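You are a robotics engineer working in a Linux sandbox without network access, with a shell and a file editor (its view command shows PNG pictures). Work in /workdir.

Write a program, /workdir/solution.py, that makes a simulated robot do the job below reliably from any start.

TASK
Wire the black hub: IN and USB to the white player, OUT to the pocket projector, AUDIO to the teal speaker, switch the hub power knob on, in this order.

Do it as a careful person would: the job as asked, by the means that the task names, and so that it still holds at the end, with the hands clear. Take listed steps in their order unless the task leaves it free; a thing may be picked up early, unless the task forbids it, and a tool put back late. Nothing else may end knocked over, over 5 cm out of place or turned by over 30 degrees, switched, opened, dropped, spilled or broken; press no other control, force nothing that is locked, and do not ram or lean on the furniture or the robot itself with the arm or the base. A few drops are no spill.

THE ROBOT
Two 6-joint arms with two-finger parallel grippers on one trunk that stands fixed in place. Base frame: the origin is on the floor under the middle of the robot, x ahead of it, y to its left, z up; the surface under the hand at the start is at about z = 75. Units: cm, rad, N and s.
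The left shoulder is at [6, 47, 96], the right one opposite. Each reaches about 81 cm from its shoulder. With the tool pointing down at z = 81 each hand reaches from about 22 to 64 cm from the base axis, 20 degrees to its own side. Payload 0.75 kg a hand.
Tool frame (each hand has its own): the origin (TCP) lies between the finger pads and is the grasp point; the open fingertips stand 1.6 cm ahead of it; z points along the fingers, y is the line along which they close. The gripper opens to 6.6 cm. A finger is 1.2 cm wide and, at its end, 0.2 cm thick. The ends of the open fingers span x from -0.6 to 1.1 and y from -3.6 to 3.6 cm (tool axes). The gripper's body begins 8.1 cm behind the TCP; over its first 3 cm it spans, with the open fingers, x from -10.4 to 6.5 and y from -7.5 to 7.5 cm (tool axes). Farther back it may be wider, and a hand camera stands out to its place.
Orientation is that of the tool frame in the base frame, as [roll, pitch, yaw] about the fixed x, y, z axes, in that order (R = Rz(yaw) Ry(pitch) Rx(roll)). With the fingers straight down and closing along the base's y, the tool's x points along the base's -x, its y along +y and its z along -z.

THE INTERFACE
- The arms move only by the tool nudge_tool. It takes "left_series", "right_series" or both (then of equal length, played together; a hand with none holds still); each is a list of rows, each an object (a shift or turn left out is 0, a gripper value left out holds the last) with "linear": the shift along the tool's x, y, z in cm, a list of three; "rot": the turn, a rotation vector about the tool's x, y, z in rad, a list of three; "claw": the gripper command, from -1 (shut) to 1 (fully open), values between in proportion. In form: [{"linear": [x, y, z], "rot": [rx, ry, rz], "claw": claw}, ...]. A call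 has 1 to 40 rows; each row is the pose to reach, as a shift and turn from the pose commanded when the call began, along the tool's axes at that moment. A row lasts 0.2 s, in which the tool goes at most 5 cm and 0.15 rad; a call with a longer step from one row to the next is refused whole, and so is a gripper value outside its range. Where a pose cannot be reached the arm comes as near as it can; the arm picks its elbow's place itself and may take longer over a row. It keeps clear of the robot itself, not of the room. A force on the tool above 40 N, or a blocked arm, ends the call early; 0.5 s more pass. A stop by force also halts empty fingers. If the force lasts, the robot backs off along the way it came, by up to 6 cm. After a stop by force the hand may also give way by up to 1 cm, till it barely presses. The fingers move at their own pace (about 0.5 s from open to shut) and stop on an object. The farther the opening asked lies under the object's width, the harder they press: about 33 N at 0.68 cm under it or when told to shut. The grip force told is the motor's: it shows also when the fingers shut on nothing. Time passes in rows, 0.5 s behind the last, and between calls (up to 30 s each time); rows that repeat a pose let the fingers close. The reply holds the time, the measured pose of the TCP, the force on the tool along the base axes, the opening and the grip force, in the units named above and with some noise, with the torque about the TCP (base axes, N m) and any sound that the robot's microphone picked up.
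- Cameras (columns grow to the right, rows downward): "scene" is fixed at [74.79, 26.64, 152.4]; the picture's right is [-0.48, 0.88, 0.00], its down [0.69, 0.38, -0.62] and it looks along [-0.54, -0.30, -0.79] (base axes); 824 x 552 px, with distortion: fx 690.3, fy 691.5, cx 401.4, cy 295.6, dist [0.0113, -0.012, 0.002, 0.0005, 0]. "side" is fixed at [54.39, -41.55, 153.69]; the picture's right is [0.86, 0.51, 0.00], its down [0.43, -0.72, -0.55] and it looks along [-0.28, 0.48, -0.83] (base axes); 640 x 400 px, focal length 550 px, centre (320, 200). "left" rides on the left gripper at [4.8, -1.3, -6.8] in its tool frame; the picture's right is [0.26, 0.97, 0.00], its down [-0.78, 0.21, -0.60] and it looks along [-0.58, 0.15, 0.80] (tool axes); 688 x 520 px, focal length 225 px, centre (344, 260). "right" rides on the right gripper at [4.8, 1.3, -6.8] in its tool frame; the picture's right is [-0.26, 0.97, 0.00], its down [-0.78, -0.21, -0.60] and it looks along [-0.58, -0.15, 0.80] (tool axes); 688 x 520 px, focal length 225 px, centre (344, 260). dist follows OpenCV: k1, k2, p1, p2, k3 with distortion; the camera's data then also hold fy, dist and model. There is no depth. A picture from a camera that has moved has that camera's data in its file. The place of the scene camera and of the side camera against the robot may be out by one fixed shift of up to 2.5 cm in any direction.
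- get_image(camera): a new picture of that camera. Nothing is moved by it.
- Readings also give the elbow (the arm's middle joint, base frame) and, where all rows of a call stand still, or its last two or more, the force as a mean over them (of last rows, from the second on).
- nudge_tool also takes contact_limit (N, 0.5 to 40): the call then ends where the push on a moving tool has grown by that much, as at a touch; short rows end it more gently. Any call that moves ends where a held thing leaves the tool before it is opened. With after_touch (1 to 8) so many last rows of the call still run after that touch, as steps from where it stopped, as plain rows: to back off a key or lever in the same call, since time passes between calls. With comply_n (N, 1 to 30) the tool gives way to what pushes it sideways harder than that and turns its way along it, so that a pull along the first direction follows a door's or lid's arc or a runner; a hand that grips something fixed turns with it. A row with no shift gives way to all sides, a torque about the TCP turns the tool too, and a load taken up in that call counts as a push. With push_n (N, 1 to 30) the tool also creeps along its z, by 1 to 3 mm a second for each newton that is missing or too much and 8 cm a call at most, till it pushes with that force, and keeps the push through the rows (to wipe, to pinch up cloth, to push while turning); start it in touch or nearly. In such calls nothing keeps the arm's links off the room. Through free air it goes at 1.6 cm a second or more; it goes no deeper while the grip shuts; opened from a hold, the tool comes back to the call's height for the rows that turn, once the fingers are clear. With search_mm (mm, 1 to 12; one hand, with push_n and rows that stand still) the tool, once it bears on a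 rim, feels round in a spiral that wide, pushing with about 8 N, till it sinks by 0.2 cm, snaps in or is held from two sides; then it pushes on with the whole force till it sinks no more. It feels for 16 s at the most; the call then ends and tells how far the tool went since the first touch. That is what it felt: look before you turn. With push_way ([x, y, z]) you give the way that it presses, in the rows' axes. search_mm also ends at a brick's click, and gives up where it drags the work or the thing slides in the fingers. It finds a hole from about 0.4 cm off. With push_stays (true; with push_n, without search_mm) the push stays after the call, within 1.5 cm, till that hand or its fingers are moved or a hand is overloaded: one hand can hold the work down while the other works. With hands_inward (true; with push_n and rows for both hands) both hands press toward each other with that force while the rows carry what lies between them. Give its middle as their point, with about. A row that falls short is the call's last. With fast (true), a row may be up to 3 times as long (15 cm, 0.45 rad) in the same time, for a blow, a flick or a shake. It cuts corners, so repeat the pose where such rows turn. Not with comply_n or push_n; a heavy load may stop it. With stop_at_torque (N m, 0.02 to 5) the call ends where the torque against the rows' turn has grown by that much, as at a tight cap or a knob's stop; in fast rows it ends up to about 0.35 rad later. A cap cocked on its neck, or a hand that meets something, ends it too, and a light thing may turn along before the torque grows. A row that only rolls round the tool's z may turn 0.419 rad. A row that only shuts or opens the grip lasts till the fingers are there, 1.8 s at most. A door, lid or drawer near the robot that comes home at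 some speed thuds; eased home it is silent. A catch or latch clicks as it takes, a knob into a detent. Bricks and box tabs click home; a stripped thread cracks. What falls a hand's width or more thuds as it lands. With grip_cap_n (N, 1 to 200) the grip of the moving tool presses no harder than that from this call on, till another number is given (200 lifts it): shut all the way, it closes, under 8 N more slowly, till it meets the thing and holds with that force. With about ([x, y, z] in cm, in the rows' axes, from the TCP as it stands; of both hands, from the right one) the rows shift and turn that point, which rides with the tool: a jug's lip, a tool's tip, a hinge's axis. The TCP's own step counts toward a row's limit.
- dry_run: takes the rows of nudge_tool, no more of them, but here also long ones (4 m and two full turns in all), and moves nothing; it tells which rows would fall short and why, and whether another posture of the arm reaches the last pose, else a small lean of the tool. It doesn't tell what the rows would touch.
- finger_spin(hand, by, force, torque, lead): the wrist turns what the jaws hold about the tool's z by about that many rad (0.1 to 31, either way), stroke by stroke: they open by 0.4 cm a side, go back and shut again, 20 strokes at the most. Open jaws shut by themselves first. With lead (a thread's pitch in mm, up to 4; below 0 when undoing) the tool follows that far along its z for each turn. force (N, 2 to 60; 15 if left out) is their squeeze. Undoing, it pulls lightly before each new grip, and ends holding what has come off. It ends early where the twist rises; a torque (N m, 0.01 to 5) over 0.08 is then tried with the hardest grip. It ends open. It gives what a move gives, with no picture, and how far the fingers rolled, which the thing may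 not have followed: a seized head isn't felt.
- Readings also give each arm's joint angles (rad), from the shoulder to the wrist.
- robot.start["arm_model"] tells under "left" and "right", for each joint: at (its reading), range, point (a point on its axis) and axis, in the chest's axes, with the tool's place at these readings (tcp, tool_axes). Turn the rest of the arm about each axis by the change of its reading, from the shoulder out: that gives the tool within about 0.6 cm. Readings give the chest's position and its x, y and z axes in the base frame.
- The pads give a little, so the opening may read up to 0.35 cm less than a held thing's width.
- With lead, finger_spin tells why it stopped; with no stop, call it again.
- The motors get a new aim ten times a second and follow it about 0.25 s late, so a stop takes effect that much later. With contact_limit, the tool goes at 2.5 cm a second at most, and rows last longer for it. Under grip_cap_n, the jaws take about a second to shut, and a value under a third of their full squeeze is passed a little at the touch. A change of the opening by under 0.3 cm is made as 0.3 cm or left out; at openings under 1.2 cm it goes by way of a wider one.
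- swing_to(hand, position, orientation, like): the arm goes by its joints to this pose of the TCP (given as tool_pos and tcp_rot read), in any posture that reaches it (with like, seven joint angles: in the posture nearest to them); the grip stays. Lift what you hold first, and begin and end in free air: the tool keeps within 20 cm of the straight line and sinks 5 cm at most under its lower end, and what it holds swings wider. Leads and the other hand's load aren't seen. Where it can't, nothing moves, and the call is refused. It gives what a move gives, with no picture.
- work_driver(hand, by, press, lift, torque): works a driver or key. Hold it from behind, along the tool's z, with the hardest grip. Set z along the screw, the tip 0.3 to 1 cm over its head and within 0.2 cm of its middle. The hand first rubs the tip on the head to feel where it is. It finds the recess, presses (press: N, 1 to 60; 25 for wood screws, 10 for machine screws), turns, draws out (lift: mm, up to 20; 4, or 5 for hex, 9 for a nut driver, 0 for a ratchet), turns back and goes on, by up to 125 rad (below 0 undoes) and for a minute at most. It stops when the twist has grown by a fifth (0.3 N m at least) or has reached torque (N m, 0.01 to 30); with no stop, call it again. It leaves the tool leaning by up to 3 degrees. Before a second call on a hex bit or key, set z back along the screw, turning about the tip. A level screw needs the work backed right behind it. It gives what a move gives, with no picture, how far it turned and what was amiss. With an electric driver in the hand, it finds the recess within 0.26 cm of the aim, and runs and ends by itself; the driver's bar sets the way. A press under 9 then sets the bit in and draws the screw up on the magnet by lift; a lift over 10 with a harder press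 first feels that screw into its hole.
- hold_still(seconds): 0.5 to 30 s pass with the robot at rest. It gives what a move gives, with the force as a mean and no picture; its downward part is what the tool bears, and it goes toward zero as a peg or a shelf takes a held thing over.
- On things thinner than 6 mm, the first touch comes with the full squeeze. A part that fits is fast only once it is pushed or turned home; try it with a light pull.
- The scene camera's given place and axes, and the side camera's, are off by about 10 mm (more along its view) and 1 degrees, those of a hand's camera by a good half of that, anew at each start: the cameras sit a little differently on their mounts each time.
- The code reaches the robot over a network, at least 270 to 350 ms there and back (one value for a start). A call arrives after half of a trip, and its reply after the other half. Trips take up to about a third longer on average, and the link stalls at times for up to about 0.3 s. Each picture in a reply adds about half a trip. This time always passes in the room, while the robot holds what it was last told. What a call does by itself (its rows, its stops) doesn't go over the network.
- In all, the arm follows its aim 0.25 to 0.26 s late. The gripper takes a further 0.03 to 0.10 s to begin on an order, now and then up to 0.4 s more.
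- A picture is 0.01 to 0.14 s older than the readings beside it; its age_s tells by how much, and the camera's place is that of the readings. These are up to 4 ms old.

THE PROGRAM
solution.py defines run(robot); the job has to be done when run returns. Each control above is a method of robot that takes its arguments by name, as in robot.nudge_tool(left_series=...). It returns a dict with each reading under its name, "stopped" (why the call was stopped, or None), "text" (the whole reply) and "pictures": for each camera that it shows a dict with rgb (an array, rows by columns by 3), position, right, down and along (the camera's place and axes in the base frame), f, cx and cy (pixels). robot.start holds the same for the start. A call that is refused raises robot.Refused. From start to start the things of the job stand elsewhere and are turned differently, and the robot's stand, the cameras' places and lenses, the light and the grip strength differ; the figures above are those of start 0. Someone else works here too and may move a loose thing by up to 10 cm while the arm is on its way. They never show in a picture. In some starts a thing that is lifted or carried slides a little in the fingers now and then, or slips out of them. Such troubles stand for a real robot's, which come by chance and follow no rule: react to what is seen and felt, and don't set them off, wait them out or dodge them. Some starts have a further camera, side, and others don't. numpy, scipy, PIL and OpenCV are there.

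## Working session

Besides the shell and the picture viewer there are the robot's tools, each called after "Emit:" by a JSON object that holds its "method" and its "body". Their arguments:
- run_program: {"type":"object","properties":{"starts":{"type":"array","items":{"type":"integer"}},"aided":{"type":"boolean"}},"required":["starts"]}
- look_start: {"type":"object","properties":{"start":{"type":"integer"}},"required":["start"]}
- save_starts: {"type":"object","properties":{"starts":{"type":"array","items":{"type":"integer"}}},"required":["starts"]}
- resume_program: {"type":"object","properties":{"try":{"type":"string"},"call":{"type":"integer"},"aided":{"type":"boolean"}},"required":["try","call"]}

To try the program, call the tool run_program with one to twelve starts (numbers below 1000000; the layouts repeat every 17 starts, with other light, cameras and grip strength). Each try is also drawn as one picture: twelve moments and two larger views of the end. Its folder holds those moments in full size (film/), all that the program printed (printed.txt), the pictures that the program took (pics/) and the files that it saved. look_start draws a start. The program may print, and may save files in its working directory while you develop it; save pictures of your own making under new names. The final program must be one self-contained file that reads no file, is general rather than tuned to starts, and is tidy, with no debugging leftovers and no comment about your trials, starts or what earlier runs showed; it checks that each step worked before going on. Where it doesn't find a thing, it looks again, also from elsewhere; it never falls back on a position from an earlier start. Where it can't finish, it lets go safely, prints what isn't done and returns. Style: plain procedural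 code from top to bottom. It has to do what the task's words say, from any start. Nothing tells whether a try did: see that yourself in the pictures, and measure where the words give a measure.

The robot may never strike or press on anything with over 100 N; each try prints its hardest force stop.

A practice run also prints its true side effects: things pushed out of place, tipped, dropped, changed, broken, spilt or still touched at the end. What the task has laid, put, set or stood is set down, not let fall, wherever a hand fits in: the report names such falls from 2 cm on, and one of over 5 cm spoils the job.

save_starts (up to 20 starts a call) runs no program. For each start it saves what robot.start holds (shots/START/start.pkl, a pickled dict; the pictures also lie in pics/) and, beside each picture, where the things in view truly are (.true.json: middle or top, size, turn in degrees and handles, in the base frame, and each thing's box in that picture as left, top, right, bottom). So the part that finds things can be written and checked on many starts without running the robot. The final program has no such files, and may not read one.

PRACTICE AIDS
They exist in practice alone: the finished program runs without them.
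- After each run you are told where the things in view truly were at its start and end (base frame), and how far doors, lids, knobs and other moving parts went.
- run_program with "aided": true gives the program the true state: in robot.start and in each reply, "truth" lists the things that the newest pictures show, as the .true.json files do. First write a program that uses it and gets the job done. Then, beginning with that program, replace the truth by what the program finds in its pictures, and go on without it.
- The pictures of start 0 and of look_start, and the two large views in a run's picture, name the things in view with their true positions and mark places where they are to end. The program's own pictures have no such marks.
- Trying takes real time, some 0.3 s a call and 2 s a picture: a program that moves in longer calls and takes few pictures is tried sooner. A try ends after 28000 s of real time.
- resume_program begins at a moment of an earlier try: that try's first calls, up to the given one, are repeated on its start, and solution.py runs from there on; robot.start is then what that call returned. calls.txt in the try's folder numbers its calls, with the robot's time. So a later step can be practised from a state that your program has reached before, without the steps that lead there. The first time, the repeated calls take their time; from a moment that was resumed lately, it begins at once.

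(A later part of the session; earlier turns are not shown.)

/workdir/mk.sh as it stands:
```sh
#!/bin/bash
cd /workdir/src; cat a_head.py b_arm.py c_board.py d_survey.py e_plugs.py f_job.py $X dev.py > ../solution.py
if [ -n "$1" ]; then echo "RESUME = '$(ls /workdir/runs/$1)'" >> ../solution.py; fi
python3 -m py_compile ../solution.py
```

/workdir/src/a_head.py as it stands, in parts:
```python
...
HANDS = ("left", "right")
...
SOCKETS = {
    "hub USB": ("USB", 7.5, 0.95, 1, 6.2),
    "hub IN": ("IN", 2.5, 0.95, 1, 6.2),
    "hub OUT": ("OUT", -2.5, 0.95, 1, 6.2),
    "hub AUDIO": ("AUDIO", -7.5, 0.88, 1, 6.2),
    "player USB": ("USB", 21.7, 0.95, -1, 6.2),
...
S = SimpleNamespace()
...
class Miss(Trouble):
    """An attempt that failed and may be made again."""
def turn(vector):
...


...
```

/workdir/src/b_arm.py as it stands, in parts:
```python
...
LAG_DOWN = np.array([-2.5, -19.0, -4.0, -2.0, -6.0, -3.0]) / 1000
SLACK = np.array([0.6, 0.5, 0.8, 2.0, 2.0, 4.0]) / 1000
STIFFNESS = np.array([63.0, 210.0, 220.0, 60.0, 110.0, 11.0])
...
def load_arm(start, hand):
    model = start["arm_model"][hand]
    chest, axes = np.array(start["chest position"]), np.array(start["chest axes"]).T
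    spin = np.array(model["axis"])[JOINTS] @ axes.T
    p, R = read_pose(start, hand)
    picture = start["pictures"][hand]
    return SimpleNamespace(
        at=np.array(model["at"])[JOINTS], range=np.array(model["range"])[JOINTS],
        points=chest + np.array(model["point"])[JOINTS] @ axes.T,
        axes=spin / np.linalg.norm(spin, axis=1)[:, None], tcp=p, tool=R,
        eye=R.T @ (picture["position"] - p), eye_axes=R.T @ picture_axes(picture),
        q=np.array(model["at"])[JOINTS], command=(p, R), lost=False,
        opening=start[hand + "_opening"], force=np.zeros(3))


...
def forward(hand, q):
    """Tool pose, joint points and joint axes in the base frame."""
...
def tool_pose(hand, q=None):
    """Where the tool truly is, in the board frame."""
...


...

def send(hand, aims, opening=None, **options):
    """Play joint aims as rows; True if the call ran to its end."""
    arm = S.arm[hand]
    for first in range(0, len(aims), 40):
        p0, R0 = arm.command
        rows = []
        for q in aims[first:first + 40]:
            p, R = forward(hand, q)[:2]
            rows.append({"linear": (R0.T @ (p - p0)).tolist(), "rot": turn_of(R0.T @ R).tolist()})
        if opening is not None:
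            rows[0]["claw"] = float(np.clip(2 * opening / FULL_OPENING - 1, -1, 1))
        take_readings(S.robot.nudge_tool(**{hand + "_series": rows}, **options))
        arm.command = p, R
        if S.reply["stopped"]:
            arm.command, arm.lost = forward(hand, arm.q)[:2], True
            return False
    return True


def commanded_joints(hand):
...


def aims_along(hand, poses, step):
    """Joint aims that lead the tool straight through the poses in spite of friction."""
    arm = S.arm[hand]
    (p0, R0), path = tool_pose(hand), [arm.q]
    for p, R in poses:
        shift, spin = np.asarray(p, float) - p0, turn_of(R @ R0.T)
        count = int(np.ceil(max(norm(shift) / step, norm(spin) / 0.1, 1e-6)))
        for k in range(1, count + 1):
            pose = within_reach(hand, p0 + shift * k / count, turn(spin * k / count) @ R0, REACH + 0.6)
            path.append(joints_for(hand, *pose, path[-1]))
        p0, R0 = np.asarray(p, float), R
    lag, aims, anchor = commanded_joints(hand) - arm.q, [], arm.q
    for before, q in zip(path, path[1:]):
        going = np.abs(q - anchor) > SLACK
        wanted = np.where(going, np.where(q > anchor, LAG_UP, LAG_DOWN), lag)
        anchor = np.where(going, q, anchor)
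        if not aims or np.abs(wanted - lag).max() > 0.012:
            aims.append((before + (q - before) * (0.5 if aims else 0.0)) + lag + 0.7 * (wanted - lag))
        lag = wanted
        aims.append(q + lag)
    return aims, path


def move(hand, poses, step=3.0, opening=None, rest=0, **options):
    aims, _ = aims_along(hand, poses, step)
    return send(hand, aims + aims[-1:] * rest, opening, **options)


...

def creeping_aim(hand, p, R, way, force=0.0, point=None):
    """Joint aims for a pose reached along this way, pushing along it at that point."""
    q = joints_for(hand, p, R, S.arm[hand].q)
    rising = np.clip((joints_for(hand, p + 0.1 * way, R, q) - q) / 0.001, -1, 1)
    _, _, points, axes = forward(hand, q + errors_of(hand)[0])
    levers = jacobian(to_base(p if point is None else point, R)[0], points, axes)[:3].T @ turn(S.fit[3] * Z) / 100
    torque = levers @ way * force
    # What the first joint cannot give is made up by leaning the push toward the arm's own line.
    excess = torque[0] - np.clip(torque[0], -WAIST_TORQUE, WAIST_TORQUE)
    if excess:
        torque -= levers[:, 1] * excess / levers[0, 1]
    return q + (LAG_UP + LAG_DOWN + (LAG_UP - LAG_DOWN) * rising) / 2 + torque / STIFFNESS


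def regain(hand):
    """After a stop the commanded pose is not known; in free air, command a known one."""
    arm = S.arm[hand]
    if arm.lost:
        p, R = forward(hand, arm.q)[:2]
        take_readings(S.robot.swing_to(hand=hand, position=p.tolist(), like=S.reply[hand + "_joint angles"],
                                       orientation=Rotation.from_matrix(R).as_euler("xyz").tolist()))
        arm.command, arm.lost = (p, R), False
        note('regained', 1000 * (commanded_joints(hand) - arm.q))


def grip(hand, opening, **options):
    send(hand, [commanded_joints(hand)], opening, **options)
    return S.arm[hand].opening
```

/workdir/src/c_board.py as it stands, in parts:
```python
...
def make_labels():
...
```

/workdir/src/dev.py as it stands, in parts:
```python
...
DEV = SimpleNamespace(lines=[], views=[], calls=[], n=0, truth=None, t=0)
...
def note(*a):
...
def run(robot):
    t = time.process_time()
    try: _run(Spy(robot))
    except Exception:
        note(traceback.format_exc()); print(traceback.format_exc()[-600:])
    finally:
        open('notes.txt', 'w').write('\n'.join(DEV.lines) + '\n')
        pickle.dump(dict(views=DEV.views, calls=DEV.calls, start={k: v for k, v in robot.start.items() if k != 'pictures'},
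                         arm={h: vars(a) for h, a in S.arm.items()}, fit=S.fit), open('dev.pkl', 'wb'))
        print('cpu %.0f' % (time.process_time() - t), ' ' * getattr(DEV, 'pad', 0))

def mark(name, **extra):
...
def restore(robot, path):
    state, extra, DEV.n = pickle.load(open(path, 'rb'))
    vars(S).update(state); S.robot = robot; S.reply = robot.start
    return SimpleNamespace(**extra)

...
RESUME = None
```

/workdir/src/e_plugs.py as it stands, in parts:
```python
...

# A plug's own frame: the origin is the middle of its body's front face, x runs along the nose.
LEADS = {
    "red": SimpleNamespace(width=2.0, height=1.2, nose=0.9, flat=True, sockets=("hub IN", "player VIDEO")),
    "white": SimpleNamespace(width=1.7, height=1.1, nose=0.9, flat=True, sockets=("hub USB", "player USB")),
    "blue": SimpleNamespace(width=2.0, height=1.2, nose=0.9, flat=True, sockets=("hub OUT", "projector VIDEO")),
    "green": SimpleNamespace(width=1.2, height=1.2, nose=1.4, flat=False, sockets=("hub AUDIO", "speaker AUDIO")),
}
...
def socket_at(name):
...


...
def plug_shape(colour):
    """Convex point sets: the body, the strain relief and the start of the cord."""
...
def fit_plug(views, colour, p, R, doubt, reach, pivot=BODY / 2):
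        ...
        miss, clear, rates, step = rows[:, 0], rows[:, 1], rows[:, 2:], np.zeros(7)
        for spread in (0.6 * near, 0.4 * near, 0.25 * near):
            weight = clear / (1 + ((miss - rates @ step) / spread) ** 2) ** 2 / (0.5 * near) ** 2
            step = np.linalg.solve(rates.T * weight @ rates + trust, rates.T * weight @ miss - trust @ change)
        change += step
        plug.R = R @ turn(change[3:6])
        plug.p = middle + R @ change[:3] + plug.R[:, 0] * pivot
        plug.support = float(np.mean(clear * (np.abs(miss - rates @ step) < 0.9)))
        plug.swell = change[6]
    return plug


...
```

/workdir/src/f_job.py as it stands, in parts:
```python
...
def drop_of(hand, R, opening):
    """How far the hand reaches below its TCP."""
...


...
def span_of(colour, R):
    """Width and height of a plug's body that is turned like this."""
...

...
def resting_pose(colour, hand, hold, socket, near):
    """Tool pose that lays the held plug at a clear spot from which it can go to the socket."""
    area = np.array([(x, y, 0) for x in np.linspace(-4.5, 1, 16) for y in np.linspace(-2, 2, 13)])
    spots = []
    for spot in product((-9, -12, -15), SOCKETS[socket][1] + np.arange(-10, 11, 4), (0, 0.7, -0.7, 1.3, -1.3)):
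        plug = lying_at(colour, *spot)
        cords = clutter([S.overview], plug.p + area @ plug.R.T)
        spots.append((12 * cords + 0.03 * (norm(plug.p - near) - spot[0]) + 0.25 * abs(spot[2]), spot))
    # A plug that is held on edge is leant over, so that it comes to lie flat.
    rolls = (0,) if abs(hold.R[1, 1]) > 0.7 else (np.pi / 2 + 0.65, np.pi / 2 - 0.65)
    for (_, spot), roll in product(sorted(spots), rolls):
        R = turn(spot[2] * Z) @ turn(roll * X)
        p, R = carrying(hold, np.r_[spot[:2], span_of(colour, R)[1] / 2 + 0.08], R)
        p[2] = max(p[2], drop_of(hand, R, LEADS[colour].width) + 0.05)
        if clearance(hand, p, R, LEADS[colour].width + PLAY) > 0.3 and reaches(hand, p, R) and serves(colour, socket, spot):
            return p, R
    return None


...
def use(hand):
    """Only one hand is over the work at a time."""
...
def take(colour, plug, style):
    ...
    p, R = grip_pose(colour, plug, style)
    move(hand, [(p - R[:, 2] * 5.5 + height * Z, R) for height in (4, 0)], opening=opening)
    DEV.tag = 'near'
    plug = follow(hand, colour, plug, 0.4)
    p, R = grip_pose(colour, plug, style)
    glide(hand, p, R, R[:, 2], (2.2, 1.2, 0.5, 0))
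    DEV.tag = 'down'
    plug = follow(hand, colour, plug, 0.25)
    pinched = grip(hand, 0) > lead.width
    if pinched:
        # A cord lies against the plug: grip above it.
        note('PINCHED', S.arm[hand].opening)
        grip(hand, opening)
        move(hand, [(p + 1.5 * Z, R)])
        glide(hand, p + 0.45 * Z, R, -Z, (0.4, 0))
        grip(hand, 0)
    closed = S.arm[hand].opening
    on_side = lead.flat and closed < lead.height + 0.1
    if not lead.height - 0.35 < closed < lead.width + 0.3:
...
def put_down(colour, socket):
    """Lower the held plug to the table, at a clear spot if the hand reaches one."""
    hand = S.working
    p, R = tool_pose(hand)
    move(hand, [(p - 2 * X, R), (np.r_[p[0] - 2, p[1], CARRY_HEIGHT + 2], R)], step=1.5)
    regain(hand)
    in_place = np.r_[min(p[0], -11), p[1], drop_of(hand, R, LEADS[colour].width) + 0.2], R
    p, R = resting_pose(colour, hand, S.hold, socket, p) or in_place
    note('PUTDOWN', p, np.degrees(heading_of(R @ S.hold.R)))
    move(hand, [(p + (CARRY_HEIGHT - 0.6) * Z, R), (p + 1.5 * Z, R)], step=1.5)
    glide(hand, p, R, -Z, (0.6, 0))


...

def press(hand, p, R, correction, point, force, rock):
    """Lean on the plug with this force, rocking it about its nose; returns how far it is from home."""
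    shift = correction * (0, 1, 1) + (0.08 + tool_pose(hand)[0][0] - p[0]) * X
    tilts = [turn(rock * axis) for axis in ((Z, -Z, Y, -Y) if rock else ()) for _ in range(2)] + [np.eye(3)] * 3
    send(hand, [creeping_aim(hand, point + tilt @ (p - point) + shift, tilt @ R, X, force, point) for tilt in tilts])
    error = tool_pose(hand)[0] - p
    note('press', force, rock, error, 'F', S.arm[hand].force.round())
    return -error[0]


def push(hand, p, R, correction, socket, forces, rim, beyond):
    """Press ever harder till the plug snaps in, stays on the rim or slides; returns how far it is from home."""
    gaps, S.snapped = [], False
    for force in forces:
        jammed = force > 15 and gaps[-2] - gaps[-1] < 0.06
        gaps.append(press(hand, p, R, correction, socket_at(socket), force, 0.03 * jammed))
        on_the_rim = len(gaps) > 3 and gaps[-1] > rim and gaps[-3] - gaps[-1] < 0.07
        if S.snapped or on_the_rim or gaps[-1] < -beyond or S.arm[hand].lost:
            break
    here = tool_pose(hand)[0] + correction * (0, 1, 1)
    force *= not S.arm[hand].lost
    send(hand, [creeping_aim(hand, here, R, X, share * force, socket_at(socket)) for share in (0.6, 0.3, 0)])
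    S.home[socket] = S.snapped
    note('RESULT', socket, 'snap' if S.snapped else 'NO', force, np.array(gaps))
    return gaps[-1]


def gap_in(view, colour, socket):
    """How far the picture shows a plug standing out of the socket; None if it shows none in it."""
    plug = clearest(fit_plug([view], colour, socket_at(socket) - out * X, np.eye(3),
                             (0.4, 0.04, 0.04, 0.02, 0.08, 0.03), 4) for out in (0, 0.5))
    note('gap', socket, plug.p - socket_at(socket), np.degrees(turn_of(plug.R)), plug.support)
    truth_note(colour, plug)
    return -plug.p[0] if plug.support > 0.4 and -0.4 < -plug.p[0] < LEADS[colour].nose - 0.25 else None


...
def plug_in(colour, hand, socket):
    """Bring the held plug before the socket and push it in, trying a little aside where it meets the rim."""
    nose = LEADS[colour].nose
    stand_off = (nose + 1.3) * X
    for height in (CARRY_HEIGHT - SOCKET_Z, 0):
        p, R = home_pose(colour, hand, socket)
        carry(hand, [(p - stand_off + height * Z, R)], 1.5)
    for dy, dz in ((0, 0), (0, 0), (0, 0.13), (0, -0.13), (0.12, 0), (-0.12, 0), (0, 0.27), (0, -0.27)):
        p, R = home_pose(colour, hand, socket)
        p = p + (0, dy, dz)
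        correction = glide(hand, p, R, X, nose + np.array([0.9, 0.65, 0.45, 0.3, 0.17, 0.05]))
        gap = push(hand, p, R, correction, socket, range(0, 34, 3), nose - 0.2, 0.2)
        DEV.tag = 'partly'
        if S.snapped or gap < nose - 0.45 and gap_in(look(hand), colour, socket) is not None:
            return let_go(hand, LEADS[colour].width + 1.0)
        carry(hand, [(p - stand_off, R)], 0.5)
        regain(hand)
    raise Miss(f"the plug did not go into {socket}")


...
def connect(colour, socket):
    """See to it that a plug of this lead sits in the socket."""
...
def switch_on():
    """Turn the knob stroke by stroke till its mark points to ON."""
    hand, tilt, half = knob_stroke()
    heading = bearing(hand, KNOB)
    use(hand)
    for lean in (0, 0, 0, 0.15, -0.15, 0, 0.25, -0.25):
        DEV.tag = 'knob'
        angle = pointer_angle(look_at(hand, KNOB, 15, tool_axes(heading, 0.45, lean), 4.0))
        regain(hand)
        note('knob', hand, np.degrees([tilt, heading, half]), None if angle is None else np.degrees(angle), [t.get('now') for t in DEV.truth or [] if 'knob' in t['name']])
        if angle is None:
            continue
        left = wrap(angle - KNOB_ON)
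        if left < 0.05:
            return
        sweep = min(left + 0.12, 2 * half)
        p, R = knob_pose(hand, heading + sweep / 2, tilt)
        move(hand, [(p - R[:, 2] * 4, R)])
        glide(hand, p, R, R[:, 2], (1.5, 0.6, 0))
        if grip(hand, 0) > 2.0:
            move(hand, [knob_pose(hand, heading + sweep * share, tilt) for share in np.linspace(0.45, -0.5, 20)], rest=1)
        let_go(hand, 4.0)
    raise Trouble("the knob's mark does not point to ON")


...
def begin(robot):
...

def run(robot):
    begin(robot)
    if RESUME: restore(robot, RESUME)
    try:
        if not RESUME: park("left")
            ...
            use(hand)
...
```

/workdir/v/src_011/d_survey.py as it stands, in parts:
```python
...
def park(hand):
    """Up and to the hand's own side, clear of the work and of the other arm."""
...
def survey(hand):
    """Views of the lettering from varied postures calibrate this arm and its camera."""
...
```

View /workdir/v/a.png

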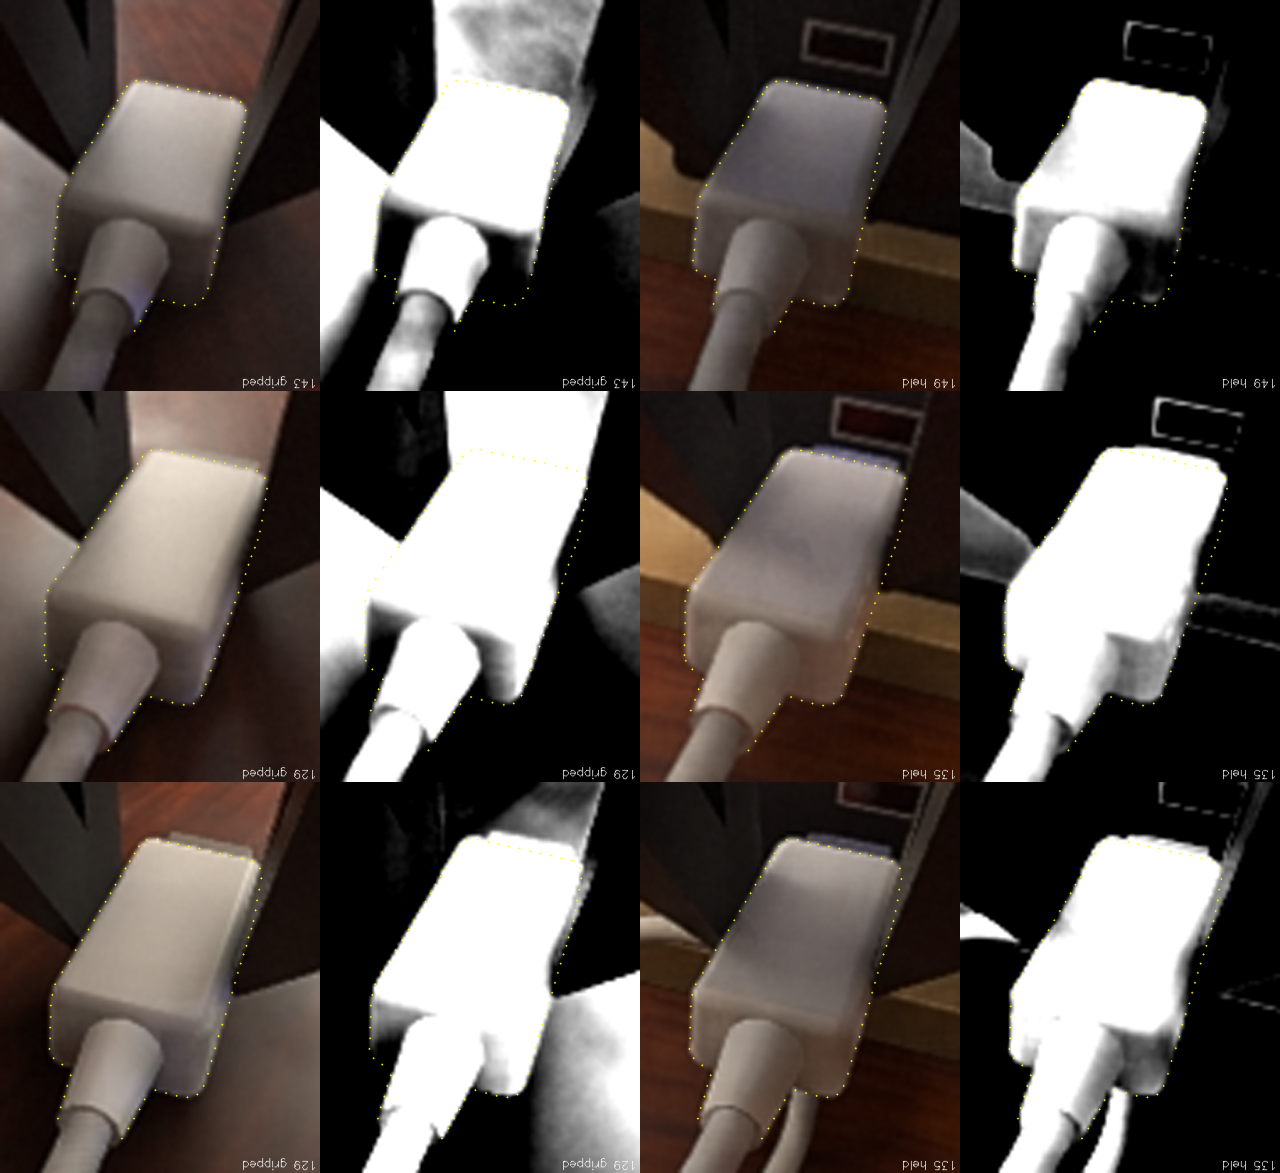

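```bash
cd /workdir && python3 - <<'E'
s=open('src/b_arm.py').read()
s=s.replace("SLACK = np.array","# How far the arm hangs below its command at rest.\nSAG = np.array([0, 12.0, 6.0, 0, 0, 0]) / 1000\nSLACK = np.array")
s=s.replace("command=(p, R), lost=False,","command=(p, R), unsure=0,")
s=s.replace("arm.command, arm.lost = forward(hand, arm.q)[:2], True","arm.command, arm.unsure = forward(hand, arm.q + SAG)[:2], 5")
a=s.index("def move("); b=s.index("def creeping_aim")
s=s[:a]+'''def move(hand, poses, step=3.0, opening=None):
    """Go straight through the poses; True if nothing stopped the hand."""
    arm = S.arm[hand]
    aims, end = aims_along(hand, poses, step)
    if not send(hand, aims, opening):
        return False
    if arm.unsure:
        # After a stop the commanded pose is known only roughly; where the next moves end tells it.
        note('unsure', arm.unsure, 1000 * (arm.q - end))
        arm.command = forward(hand, aims[-1] + (arm.q - end) * arm.unsure / 6)[:2]
        arm.unsure -= 1
    return True


def glide(hand, p, R, way, distances, touch=-1):
    """Close in on the pose along one direction, steering out the drift; returns the aim's correction."""
    correction = np.zeros(3)
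    for k, distance in enumerate(distances):
        target = p - way * distance
        aims, _ = aims_along(hand, [(target + correction, R)], 1.0)
        if not send(hand, aims[:-1] + [creeping_aim(hand, target + correction, R, way)]):
            raise Miss(f"the {hand} hand was stopped")
        error = tool_pose(hand)[0] - target
        note('glide', distance, error, correction)
        if distance < touch:
            error -= way * (error @ way)
        correction = np.clip(correction - (0.6 if k else 0.4) * error, -1, 1)
    return correction


'''+s[b:]
a=s.index("def regain("); b=s.index("def grip(")
s=s[:a]+s[b:]
s=s.replace("    return aims, path\n","    return aims, path[-1]\n").replace('"""Joint aims that lead the tool straight through the poses in spite of friction."""','"""Joint aims that lead the tool straight through the poses in spite of friction, and the angles reached."""')
s=s.replace("def grip(hand, opening, **options):\n    send(hand, [commanded_joints(hand)], opening, **options)","def grip(hand, opening):\n    send(hand, [commanded_joints(hand)], opening)")
s=s.replace("def send(hand, aims, opening=None, **options):","def send(hand, aims, opening=None):").replace('rows}, **options))','rows}))')
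open('src/b_arm.py','w').write(s)

s=open('src/f_job.py').read()
import re
s=re.sub(r"\n +regain\(hand\)","",s)
s=s.replace(", rest=1)",")")
a=s.index("def press("); b=s.index("def gap_in")
s=s[:a]+'''def press(hand, p, R, correction, point, force, rock):
    """Lean on the plug with this force, rocking it about its nose; returns how far it is from home."""
    shift = correction + (tool_pose(hand)[0][0] - p[0]) * X
    tilts = [turn(rock * axis) for axis in ((Z, -Z, Y, -Y) if rock else ()) for _ in range(2)] + [np.eye(3)] * 3
    send(hand, [creeping_aim(hand, point + tilt @ (p - point) + shift, tilt @ R, X, force, point) for tilt in tilts])
    error = tool_pose(hand)[0] - p
    note('press', force, rock, error, 'F', S.arm[hand].force.round())
    return -error[0]


def push(hand, p, R, correction, socket, forces, rim, beyond):
    """Press ever harder till the plug snaps in, stays on the rim or slides; returns how far it is from home."""
    gaps = [p[0] - tool_pose(hand)[0][0]]
    for force in forces:
        jammed = force > 15 and gaps[-2] - gaps[-1] < 0.06
        gaps.append(press(hand, p, R, correction, socket_at(socket), force, 0.03 * jammed))
        on_the_rim = len(gaps) > 3 and gaps[-1] > rim and gaps[-3] - gaps[-1] < 0.07
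        if S.snapped or on_the_rim or gaps[-1] < -beyond or S.reply["stopped"]:
            break
    note('RESULT', socket, 'snap' if S.snapped else 'NO', force, np.array(gaps))
    if not S.reply["stopped"]:
        here = tool_pose(hand)[0] + correction
        send(hand, [creeping_aim(hand, here, R, X, share * force, socket_at(socket)) for share in (0.6, 0.3, 0)])
    S.home[socket] = S.snapped
    return gaps[-1]


'''+s[b:]
s=s.replace('''    nose = LEADS[colour].nose
    stand_off = (nose + 1.3) * X
''','''    nose, rim = LEADS[colour].nose, LEADS[colour].rim
    stand_off = (nose + 1.3) * X
    approach = np.r_[nose + np.array([0.9, 0.65, 0.45, 0.3, 0.17]), np.arange(nose + 0.05, rim - 0.05, -0.125)]
''')
s=s.replace('''        p = p + (0, dy, dz)
        correction = glide(hand, p, R, X, nose + np.array([0.9, 0.65, 0.45, 0.3, 0.17, 0.05]))
        gap = push(hand, p, R, correction, socket, range(0, 34, 3), nose - 0.2, 0.2)
''','''        p, S.snapped = p + (0, dy, dz), False
        correction = glide(hand, p, R, X, approach, nose + 0.1)
        gap = push(hand, p, R, correction, socket, range(3, 34, 3), rim, 0.2)
''')
s=s.replace("gap < nose - 0.45 and gap_in","gap < rim - 0.25 and gap_in")
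s=s.replace("    grip(hand, 0)\n    push(hand, p + gap","    grip(hand, 0)\n    S.snapped = False\n    push(hand, p + gap")
s=s.replace("span_of(colour, R)[1] / 2 + 0.08], R)","span_of(colour, R)[1] / 2 + 0.2], R)").replace("drop_of(hand, R, LEADS[colour].width) + 0.05)","drop_of(hand, R, LEADS[colour].width + 1.2) + 0.3)").replace("drop_of(hand, R, LEADS[colour].width) + 0.2], R","drop_of(hand, R, LEADS[colour].width + 1.2) + 0.4], R")
open('src/f_job.py','w').write(s)

s=open('src/e_plugs.py').read()
s=s.replace("nose=0.9, flat","nose=0.9, rim=0.72, flat").replace("nose=1.4, flat","nose=1.4, rim=0.85, flat")
s=s.replace("x runs along the nose.\n","x runs along the nose.\n# A plug that gets no nearer to its socket than rim has missed the opening.\n")
s=s.replace("        plug.swell = change[6]\n","")
open('src/e_plugs.py','w').write(s)
s=open('src/dev.py').read()
s=s.replace("S.reply = robot.start","S.reply = robot.start\n    for a in S.arm.values(): a.unsure = getattr(a, 'unsure', 0)")
open('src/dev.py','w').write(s)
E
ls runs/012_start22/mark_green*; grep -n "lost\|regain" src/[a-f]_*.py
```

```text
runs/012_start22/mark_green_300.pkl
runs/012_start22/mark_green_338.pkl
runs/012_start22/mark_green_341.pkl
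```

```bash
cd /workdir && ./mk.sh 012_start22/mark_green_341.pkl
```

```text
(no output)
```

Emit:
{"method": "resume_program", "body": {"try": "012_start22", "call": 341, "aided": true}}

```text
start 22: the program crashed; ended at 541 s after 0 calls; force stops 0; side effects: none; picture: runs/013_start22/film.png
truly, at the start (base frame, cm): red video lead middle [41.6, 6.4, 78.4]; red video plug middle [41.3, 16.4, 75.6], turned 16.0 degrees; red video plug middle [37.2, 15.3, 75.6], turned 16.0 degrees; white power lead middle [30.2, 18.7, 75.3]; white power plug middle [36.2, 30.2, 75.5], turned -18.0 degrees; white power plug middle [32.2, 31.5, 75.5], turned -18.0 degrees; blue video lead middle [38.6, -16.2, 75.3]; blue video plug middle [41.3, -28.4, 75.6], turned 180.0 degrees; blue video plug middle [37.2, -29.6, 75.6], turned -178.0 degrees; green audio lead middle [37.2, -6.7, 75.4]; green audio plug middle [38.4, -19.9, 75.6], turned 180.0 degrees; green audio plug middle [34.7, -19.6, 75.6], turned 179.0 degrees; hub power knob middle [52.0, 4.0, 82.0], turned to 0.0 degrees (shut 0.0, open 90.0); video lead plug middle [62.0, -7.0, 75.5], turned 0.0 degrees; cross-head screwdriver middle [72.5, 21.5, 76.1], turned 85.0 degrees; bit stand middle [67.5, 10.0, 75.8], turned -90.0 degrees
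truly, at the end (base frame, cm): red video lead middle [35.2, 13.8, 79.5]; red video plug middle [45.0, 6.5, 79.6], turned -90.0 degrees; red video plug middle [45.0, 20.3, 79.6], turned -89.0 degrees; white power lead middle [33.7, 18.5, 77.6]; white power plug middle [45.0, 25.7, 79.6], turned -90.0 degrees; white power plug middle [45.0, 11.5, 79.6], turned -90.0 degrees; blue video lead middle [38.0, -2.0, 77.7]; blue video plug middle [45.0, -13.4, 79.7], turned -92.0 degrees; blue video plug middle [45.0, 1.5, 79.6], turned -89.0 degrees; green audio lead middle [35.5, -0.2, 76.5]; green audio plug middle [37.6, -14.0, 75.6], turned -173.0 degrees; green audio plug middle [45.3, -3.5, 79.6], turned -90.0 degrees; hub power knob middle [52.0, 4.0, 82.0], turned to 0.0 degrees (shut 0.0, open 90.0); video lead plug middle [62.0, -7.0, 75.5], turned 0.0 degrees; tin lid middle [68.5, 4.5, 77.0], turned -90.0 degrees; spares tin middle [68.5, 4.5, 76.1], turned -90.0 degrees
truly, parts that move: hub power knob turns from 0 (shut) to 90 (open) degrees: 0 at the start, 0 to 0 on the way, 0 at the end
Traceback (most recent call last):
  File "solution.py", line 1401, in run
    try: _run(Spy(robot))
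         ~~~~^^^^^^^^^^^^
  File "solution.py", line 1348, in run
    begin(robot)
    ~~~~~^^^^^^^
  File "solution.py", line 1338, in begin
    S.arm = {hand: load_arm(robot.start, hand) for hand in HANDS}
                   ~~~~~~~~^^^^^^^^^^^^^^^^^^^
  File "solution.py", line 91, in load_arm
    picture = start["pictures"][hand]
              ~~~~~~~~~~~~~~~~~^^^^^^
KeyError: 'left'

Traceback (most recent call last):
  File "solution.py", line 1407, in run
    arm={h: vars(a) for h, a in S.arm.items()}, fit=S.fit), open('dev.pkl', 'wb'))
                                ^^^^^
AttributeError: 'types.SimpleNamespace' object has no attribute 'arm'
```

```bash
cd /workdir && python3 - <<'E'
s=open('src/f_job.py').read()
a=s.index("def run(robot)")
s=s[:a]+'''def survey_arms():
    park("left")
    for hand in HANDS[::-1]:
        use(hand)
        DEV.tag = 'survey'
        survey(hand)


def run(robot):
    begin(robot)
    try:
        survey_arms()
        # The second round finds any plug that later work has pulled out.
        for _ in range(2):
            for colour, lead in LEADS.items():
                for socket in lead.sockets:
                    connect(colour, socket)
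        mark('knob')
        switch_on()
    except (Trouble, robot.Refused) as trouble:
        note('TROUBLE', traceback.format_exc())
        print(f"Stopped: {trouble}. Not done:", ", ".join([name for name in SOCKETS if name not in S.done] + ["the knob"]))
    park(S.working)
'''
open('src/f_job.py','w').write(s)
s=open('src/dev.py').read()
s=s.replace("    t = time.process_time()\n","""    t = time.process_time()
    if RESUME:
        g = globals(); _connect = connect; skip = []
        def _begin(r):
            restore(r, RESUME); S.labels = make_labels(); S.shapes = {c: plug_shape(c) for c in LEADS}; skip.extend(S.done)
        g.update(begin=_begin, survey_arms=lambda: None, connect=lambda c, s: skip.remove(s) if s in skip else _connect(c, s))
""")
open('src/dev.py','w').write(s)
E
./mk.sh 012_start22/mark_green_341.pkl
```

```text
(no output)
```

Emit:
{"method": "resume_program", "body": {"try": "012_start22", "call": 341, "aided": true}}

```text
start 22: the program ran to its end; ended at 682 s after 79 calls; force stops 0; side effects: none; picture: runs/014_start22/film.png
truly, at the start (base frame, cm): red video lead middle [41.6, 6.4, 78.4]; red video plug middle [41.3, 16.4, 75.6], turned 16.0 degrees; red video plug middle [37.2, 15.3, 75.6], turned 16.0 degrees; white power lead middle [30.2, 18.7, 75.3]; white power plug middle [36.2, 30.2, 75.5], turned -18.0 degrees; white power plug middle [32.2, 31.5, 75.5], turned -18.0 degrees; blue video lead middle [38.6, -16.2, 75.3]; blue video plug middle [41.3, -28.4, 75.6], turned 180.0 degrees; blue video plug middle [37.2, -29.6, 75.6], turned -178.0 degrees; green audio lead middle [37.2, -6.7, 75.4]; green audio plug middle [38.4, -19.9, 75.6], turned 180.0 degrees; green audio plug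 middle [34.7, -19.6, 75.6], turned 179.0 degrees; hub power knob middle [52.0, 4.0, 82.0], turned to 0.0 degrees (shut 0.0, open 90.0); video lead plug middle [62.0, -7.0, 75.5], turned 0.0 degrees; cross-head screwdriver middle [72.5, 21.5, 76.1], turned 85.0 degrees; bit stand middle [67.5, 10.0, 75.8], turned -90.0 degrees
truly, at the end (base frame, cm): red video lead middle [35.2, 13.8, 79.5]; red video plug middle [45.0, 6.5, 79.6], turned -90.0 degrees; red video plug middle [45.0, 20.3, 79.6], turned -89.0 degrees; white power lead middle [33.7, 18.5, 77.6]; white power plug middle [45.0, 25.7, 79.6], turned -90.0 degrees; white power plug middle [45.0, 11.5, 79.6], turned -90.0 degrees; blue video lead middle [35.2, -7.3, 77.5]; blue video plug middle [45.0, -13.4, 79.5], turned -92.0 degrees; blue video plug middle [45.0, 1.5, 79.6], turned -89.0 degrees; green audio lead middle [35.9, -14.1, 78.0]; green audio plug middle [45.2, -26.5, 79.6], turned -90.0 degrees; green audio plug middle [45.3, -3.5, 79.6], turned -89.0 degrees; hub power knob middle [52.0, 4.0, 82.0], turned to 90.0 degrees (shut 0.0, open 90.0); purple swab tube middle [32.5, 57.5, 78.7], turned -90.0 degrees; blue spray bottle middle [29.5, 63.0, 79.1], turned -90.0 degrees; green lens brush middle [32.5, 68.2, 79.4], turned -90.0 degrees
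truly, parts that move: hub power knob turns from 0 (shut) to 90 (open) degrees: 0 at the start, 0 to 90 on the way, 90 at the end; top desk pedestal drawer slides from 0 (shut) to 455 (open) mm: 0 at the start, 0 to 0 on the way, 0 at the end
cpu 5
```

```bash
cd /workdir && d=$(ls -d runs/* | tail -1); sed -n '/gripped/,/RESULT.*snap/p' $d/notes.txt | grep -vE "register|off|place|stops so far" | cut -c1-150 | head -70
```

```text
356 565s gripped 1.07 prior [-0.78 0 1.81] fit [-0.79 0.08 1.82] [-0 0 -1.3] 0.91 || est-true [0.21 -0.02 0] yaw -83 tilt 90
358 569s held [0.01 -0.02 0.01] [-0 -0.4 -0.4] 0.94 [0.1 -0.04 -0.04] [-0.1 -1 -0.4] 0.93 
360 574s held [0.01 -0.01 0.03] [-0 -0.8 -0.2] 0.90 [0.2 -0.03 -0.07] [-0 -2.8 0.3] 0.87 
362 576s held [0.02 -0 0.04] [-0.1 -0.6 -0.2] 0.83 [0.16 -0.01 -0] [-0.1 -2.6 0.3] 0.95 
363 578s glide 2.30 [-0.21 0.08 -0.05] [0 0 0]
364 579s glide 2.05 [-0.1 0.07 0.07] [0.08 -0.03 0.02]
365 580s glide 1.85 [-0.05 0.01 -0.07] [0.14 -0.07 -0.02]
366 581s glide 1.70 [-0.05 0.09 0.01] [0.17 -0.08 0.02]
367 582s glide 1.57 [0.07 0.07 0.01] [0.2 -0.13 0.01]
368 584s glide 1.45 [-0 0.03 0.02] [0.16 -0.17 0]
369 585s glide 1.32 [-0.09 -0.09 0.03] [0.16 -0.19 -0.01]
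370 586s glide 1.20 [-0.13 -0 0] [0.16 -0.14 -0.02]
371 587s glide 1.07 [-0.08 0.08 -0.05] [0.16 -0.13 -0.02]
372 589s glide 0.95 [-0.18 0.08 -0.05] [0.16 -0.18 0]
373 590s glide 0.82 [-0.25 0.07 -0.04] [0.16 -0.23 0.04]
374 591s press 3 0.00 [-1.02 0.06 -0.03] F [-4 1 -3]
375 593s press 6 0.00 [-0.94 0.03 -0.04] F [-5 1 -0]
376 594s press 9 0.00 [-0.88 0.05 -0.02] F [-7 1 -5]
377 596s press 12 0.00 [-0.75 0.02 0.01] F [-9 2 -6]
378 597s press 15 0.00 [-0.67 0.03 0.03] F [-16 2 -6]
379 598s press 18 0.00 [-0.58 0.05 0.02] F [-19 1 -6]
380 600s press 21 0.00 [-0.52 0.06 0.05] F [-22 1 -5]
381 603s press 24 0.03 [0.12 0.05 0.11] F [-16 4 -11]
382 604s press 27 0.00 [0.16 0.07 0.09] F [-28 2 -8]
383 607s TEXT heard: snap
383 607s press 30 0.03 [0.72 0.04 0.25] F [-30 0 2]
383 607s RESULT speaker AUDIO snap 30 [1.08 1.02 0.94 0.88 0.75 0.67 0.58 0.52 -0.12 -0.16 -0.72]
```

```bash
cd /workdir && ./mk.sh
```

```text
(no output)
```

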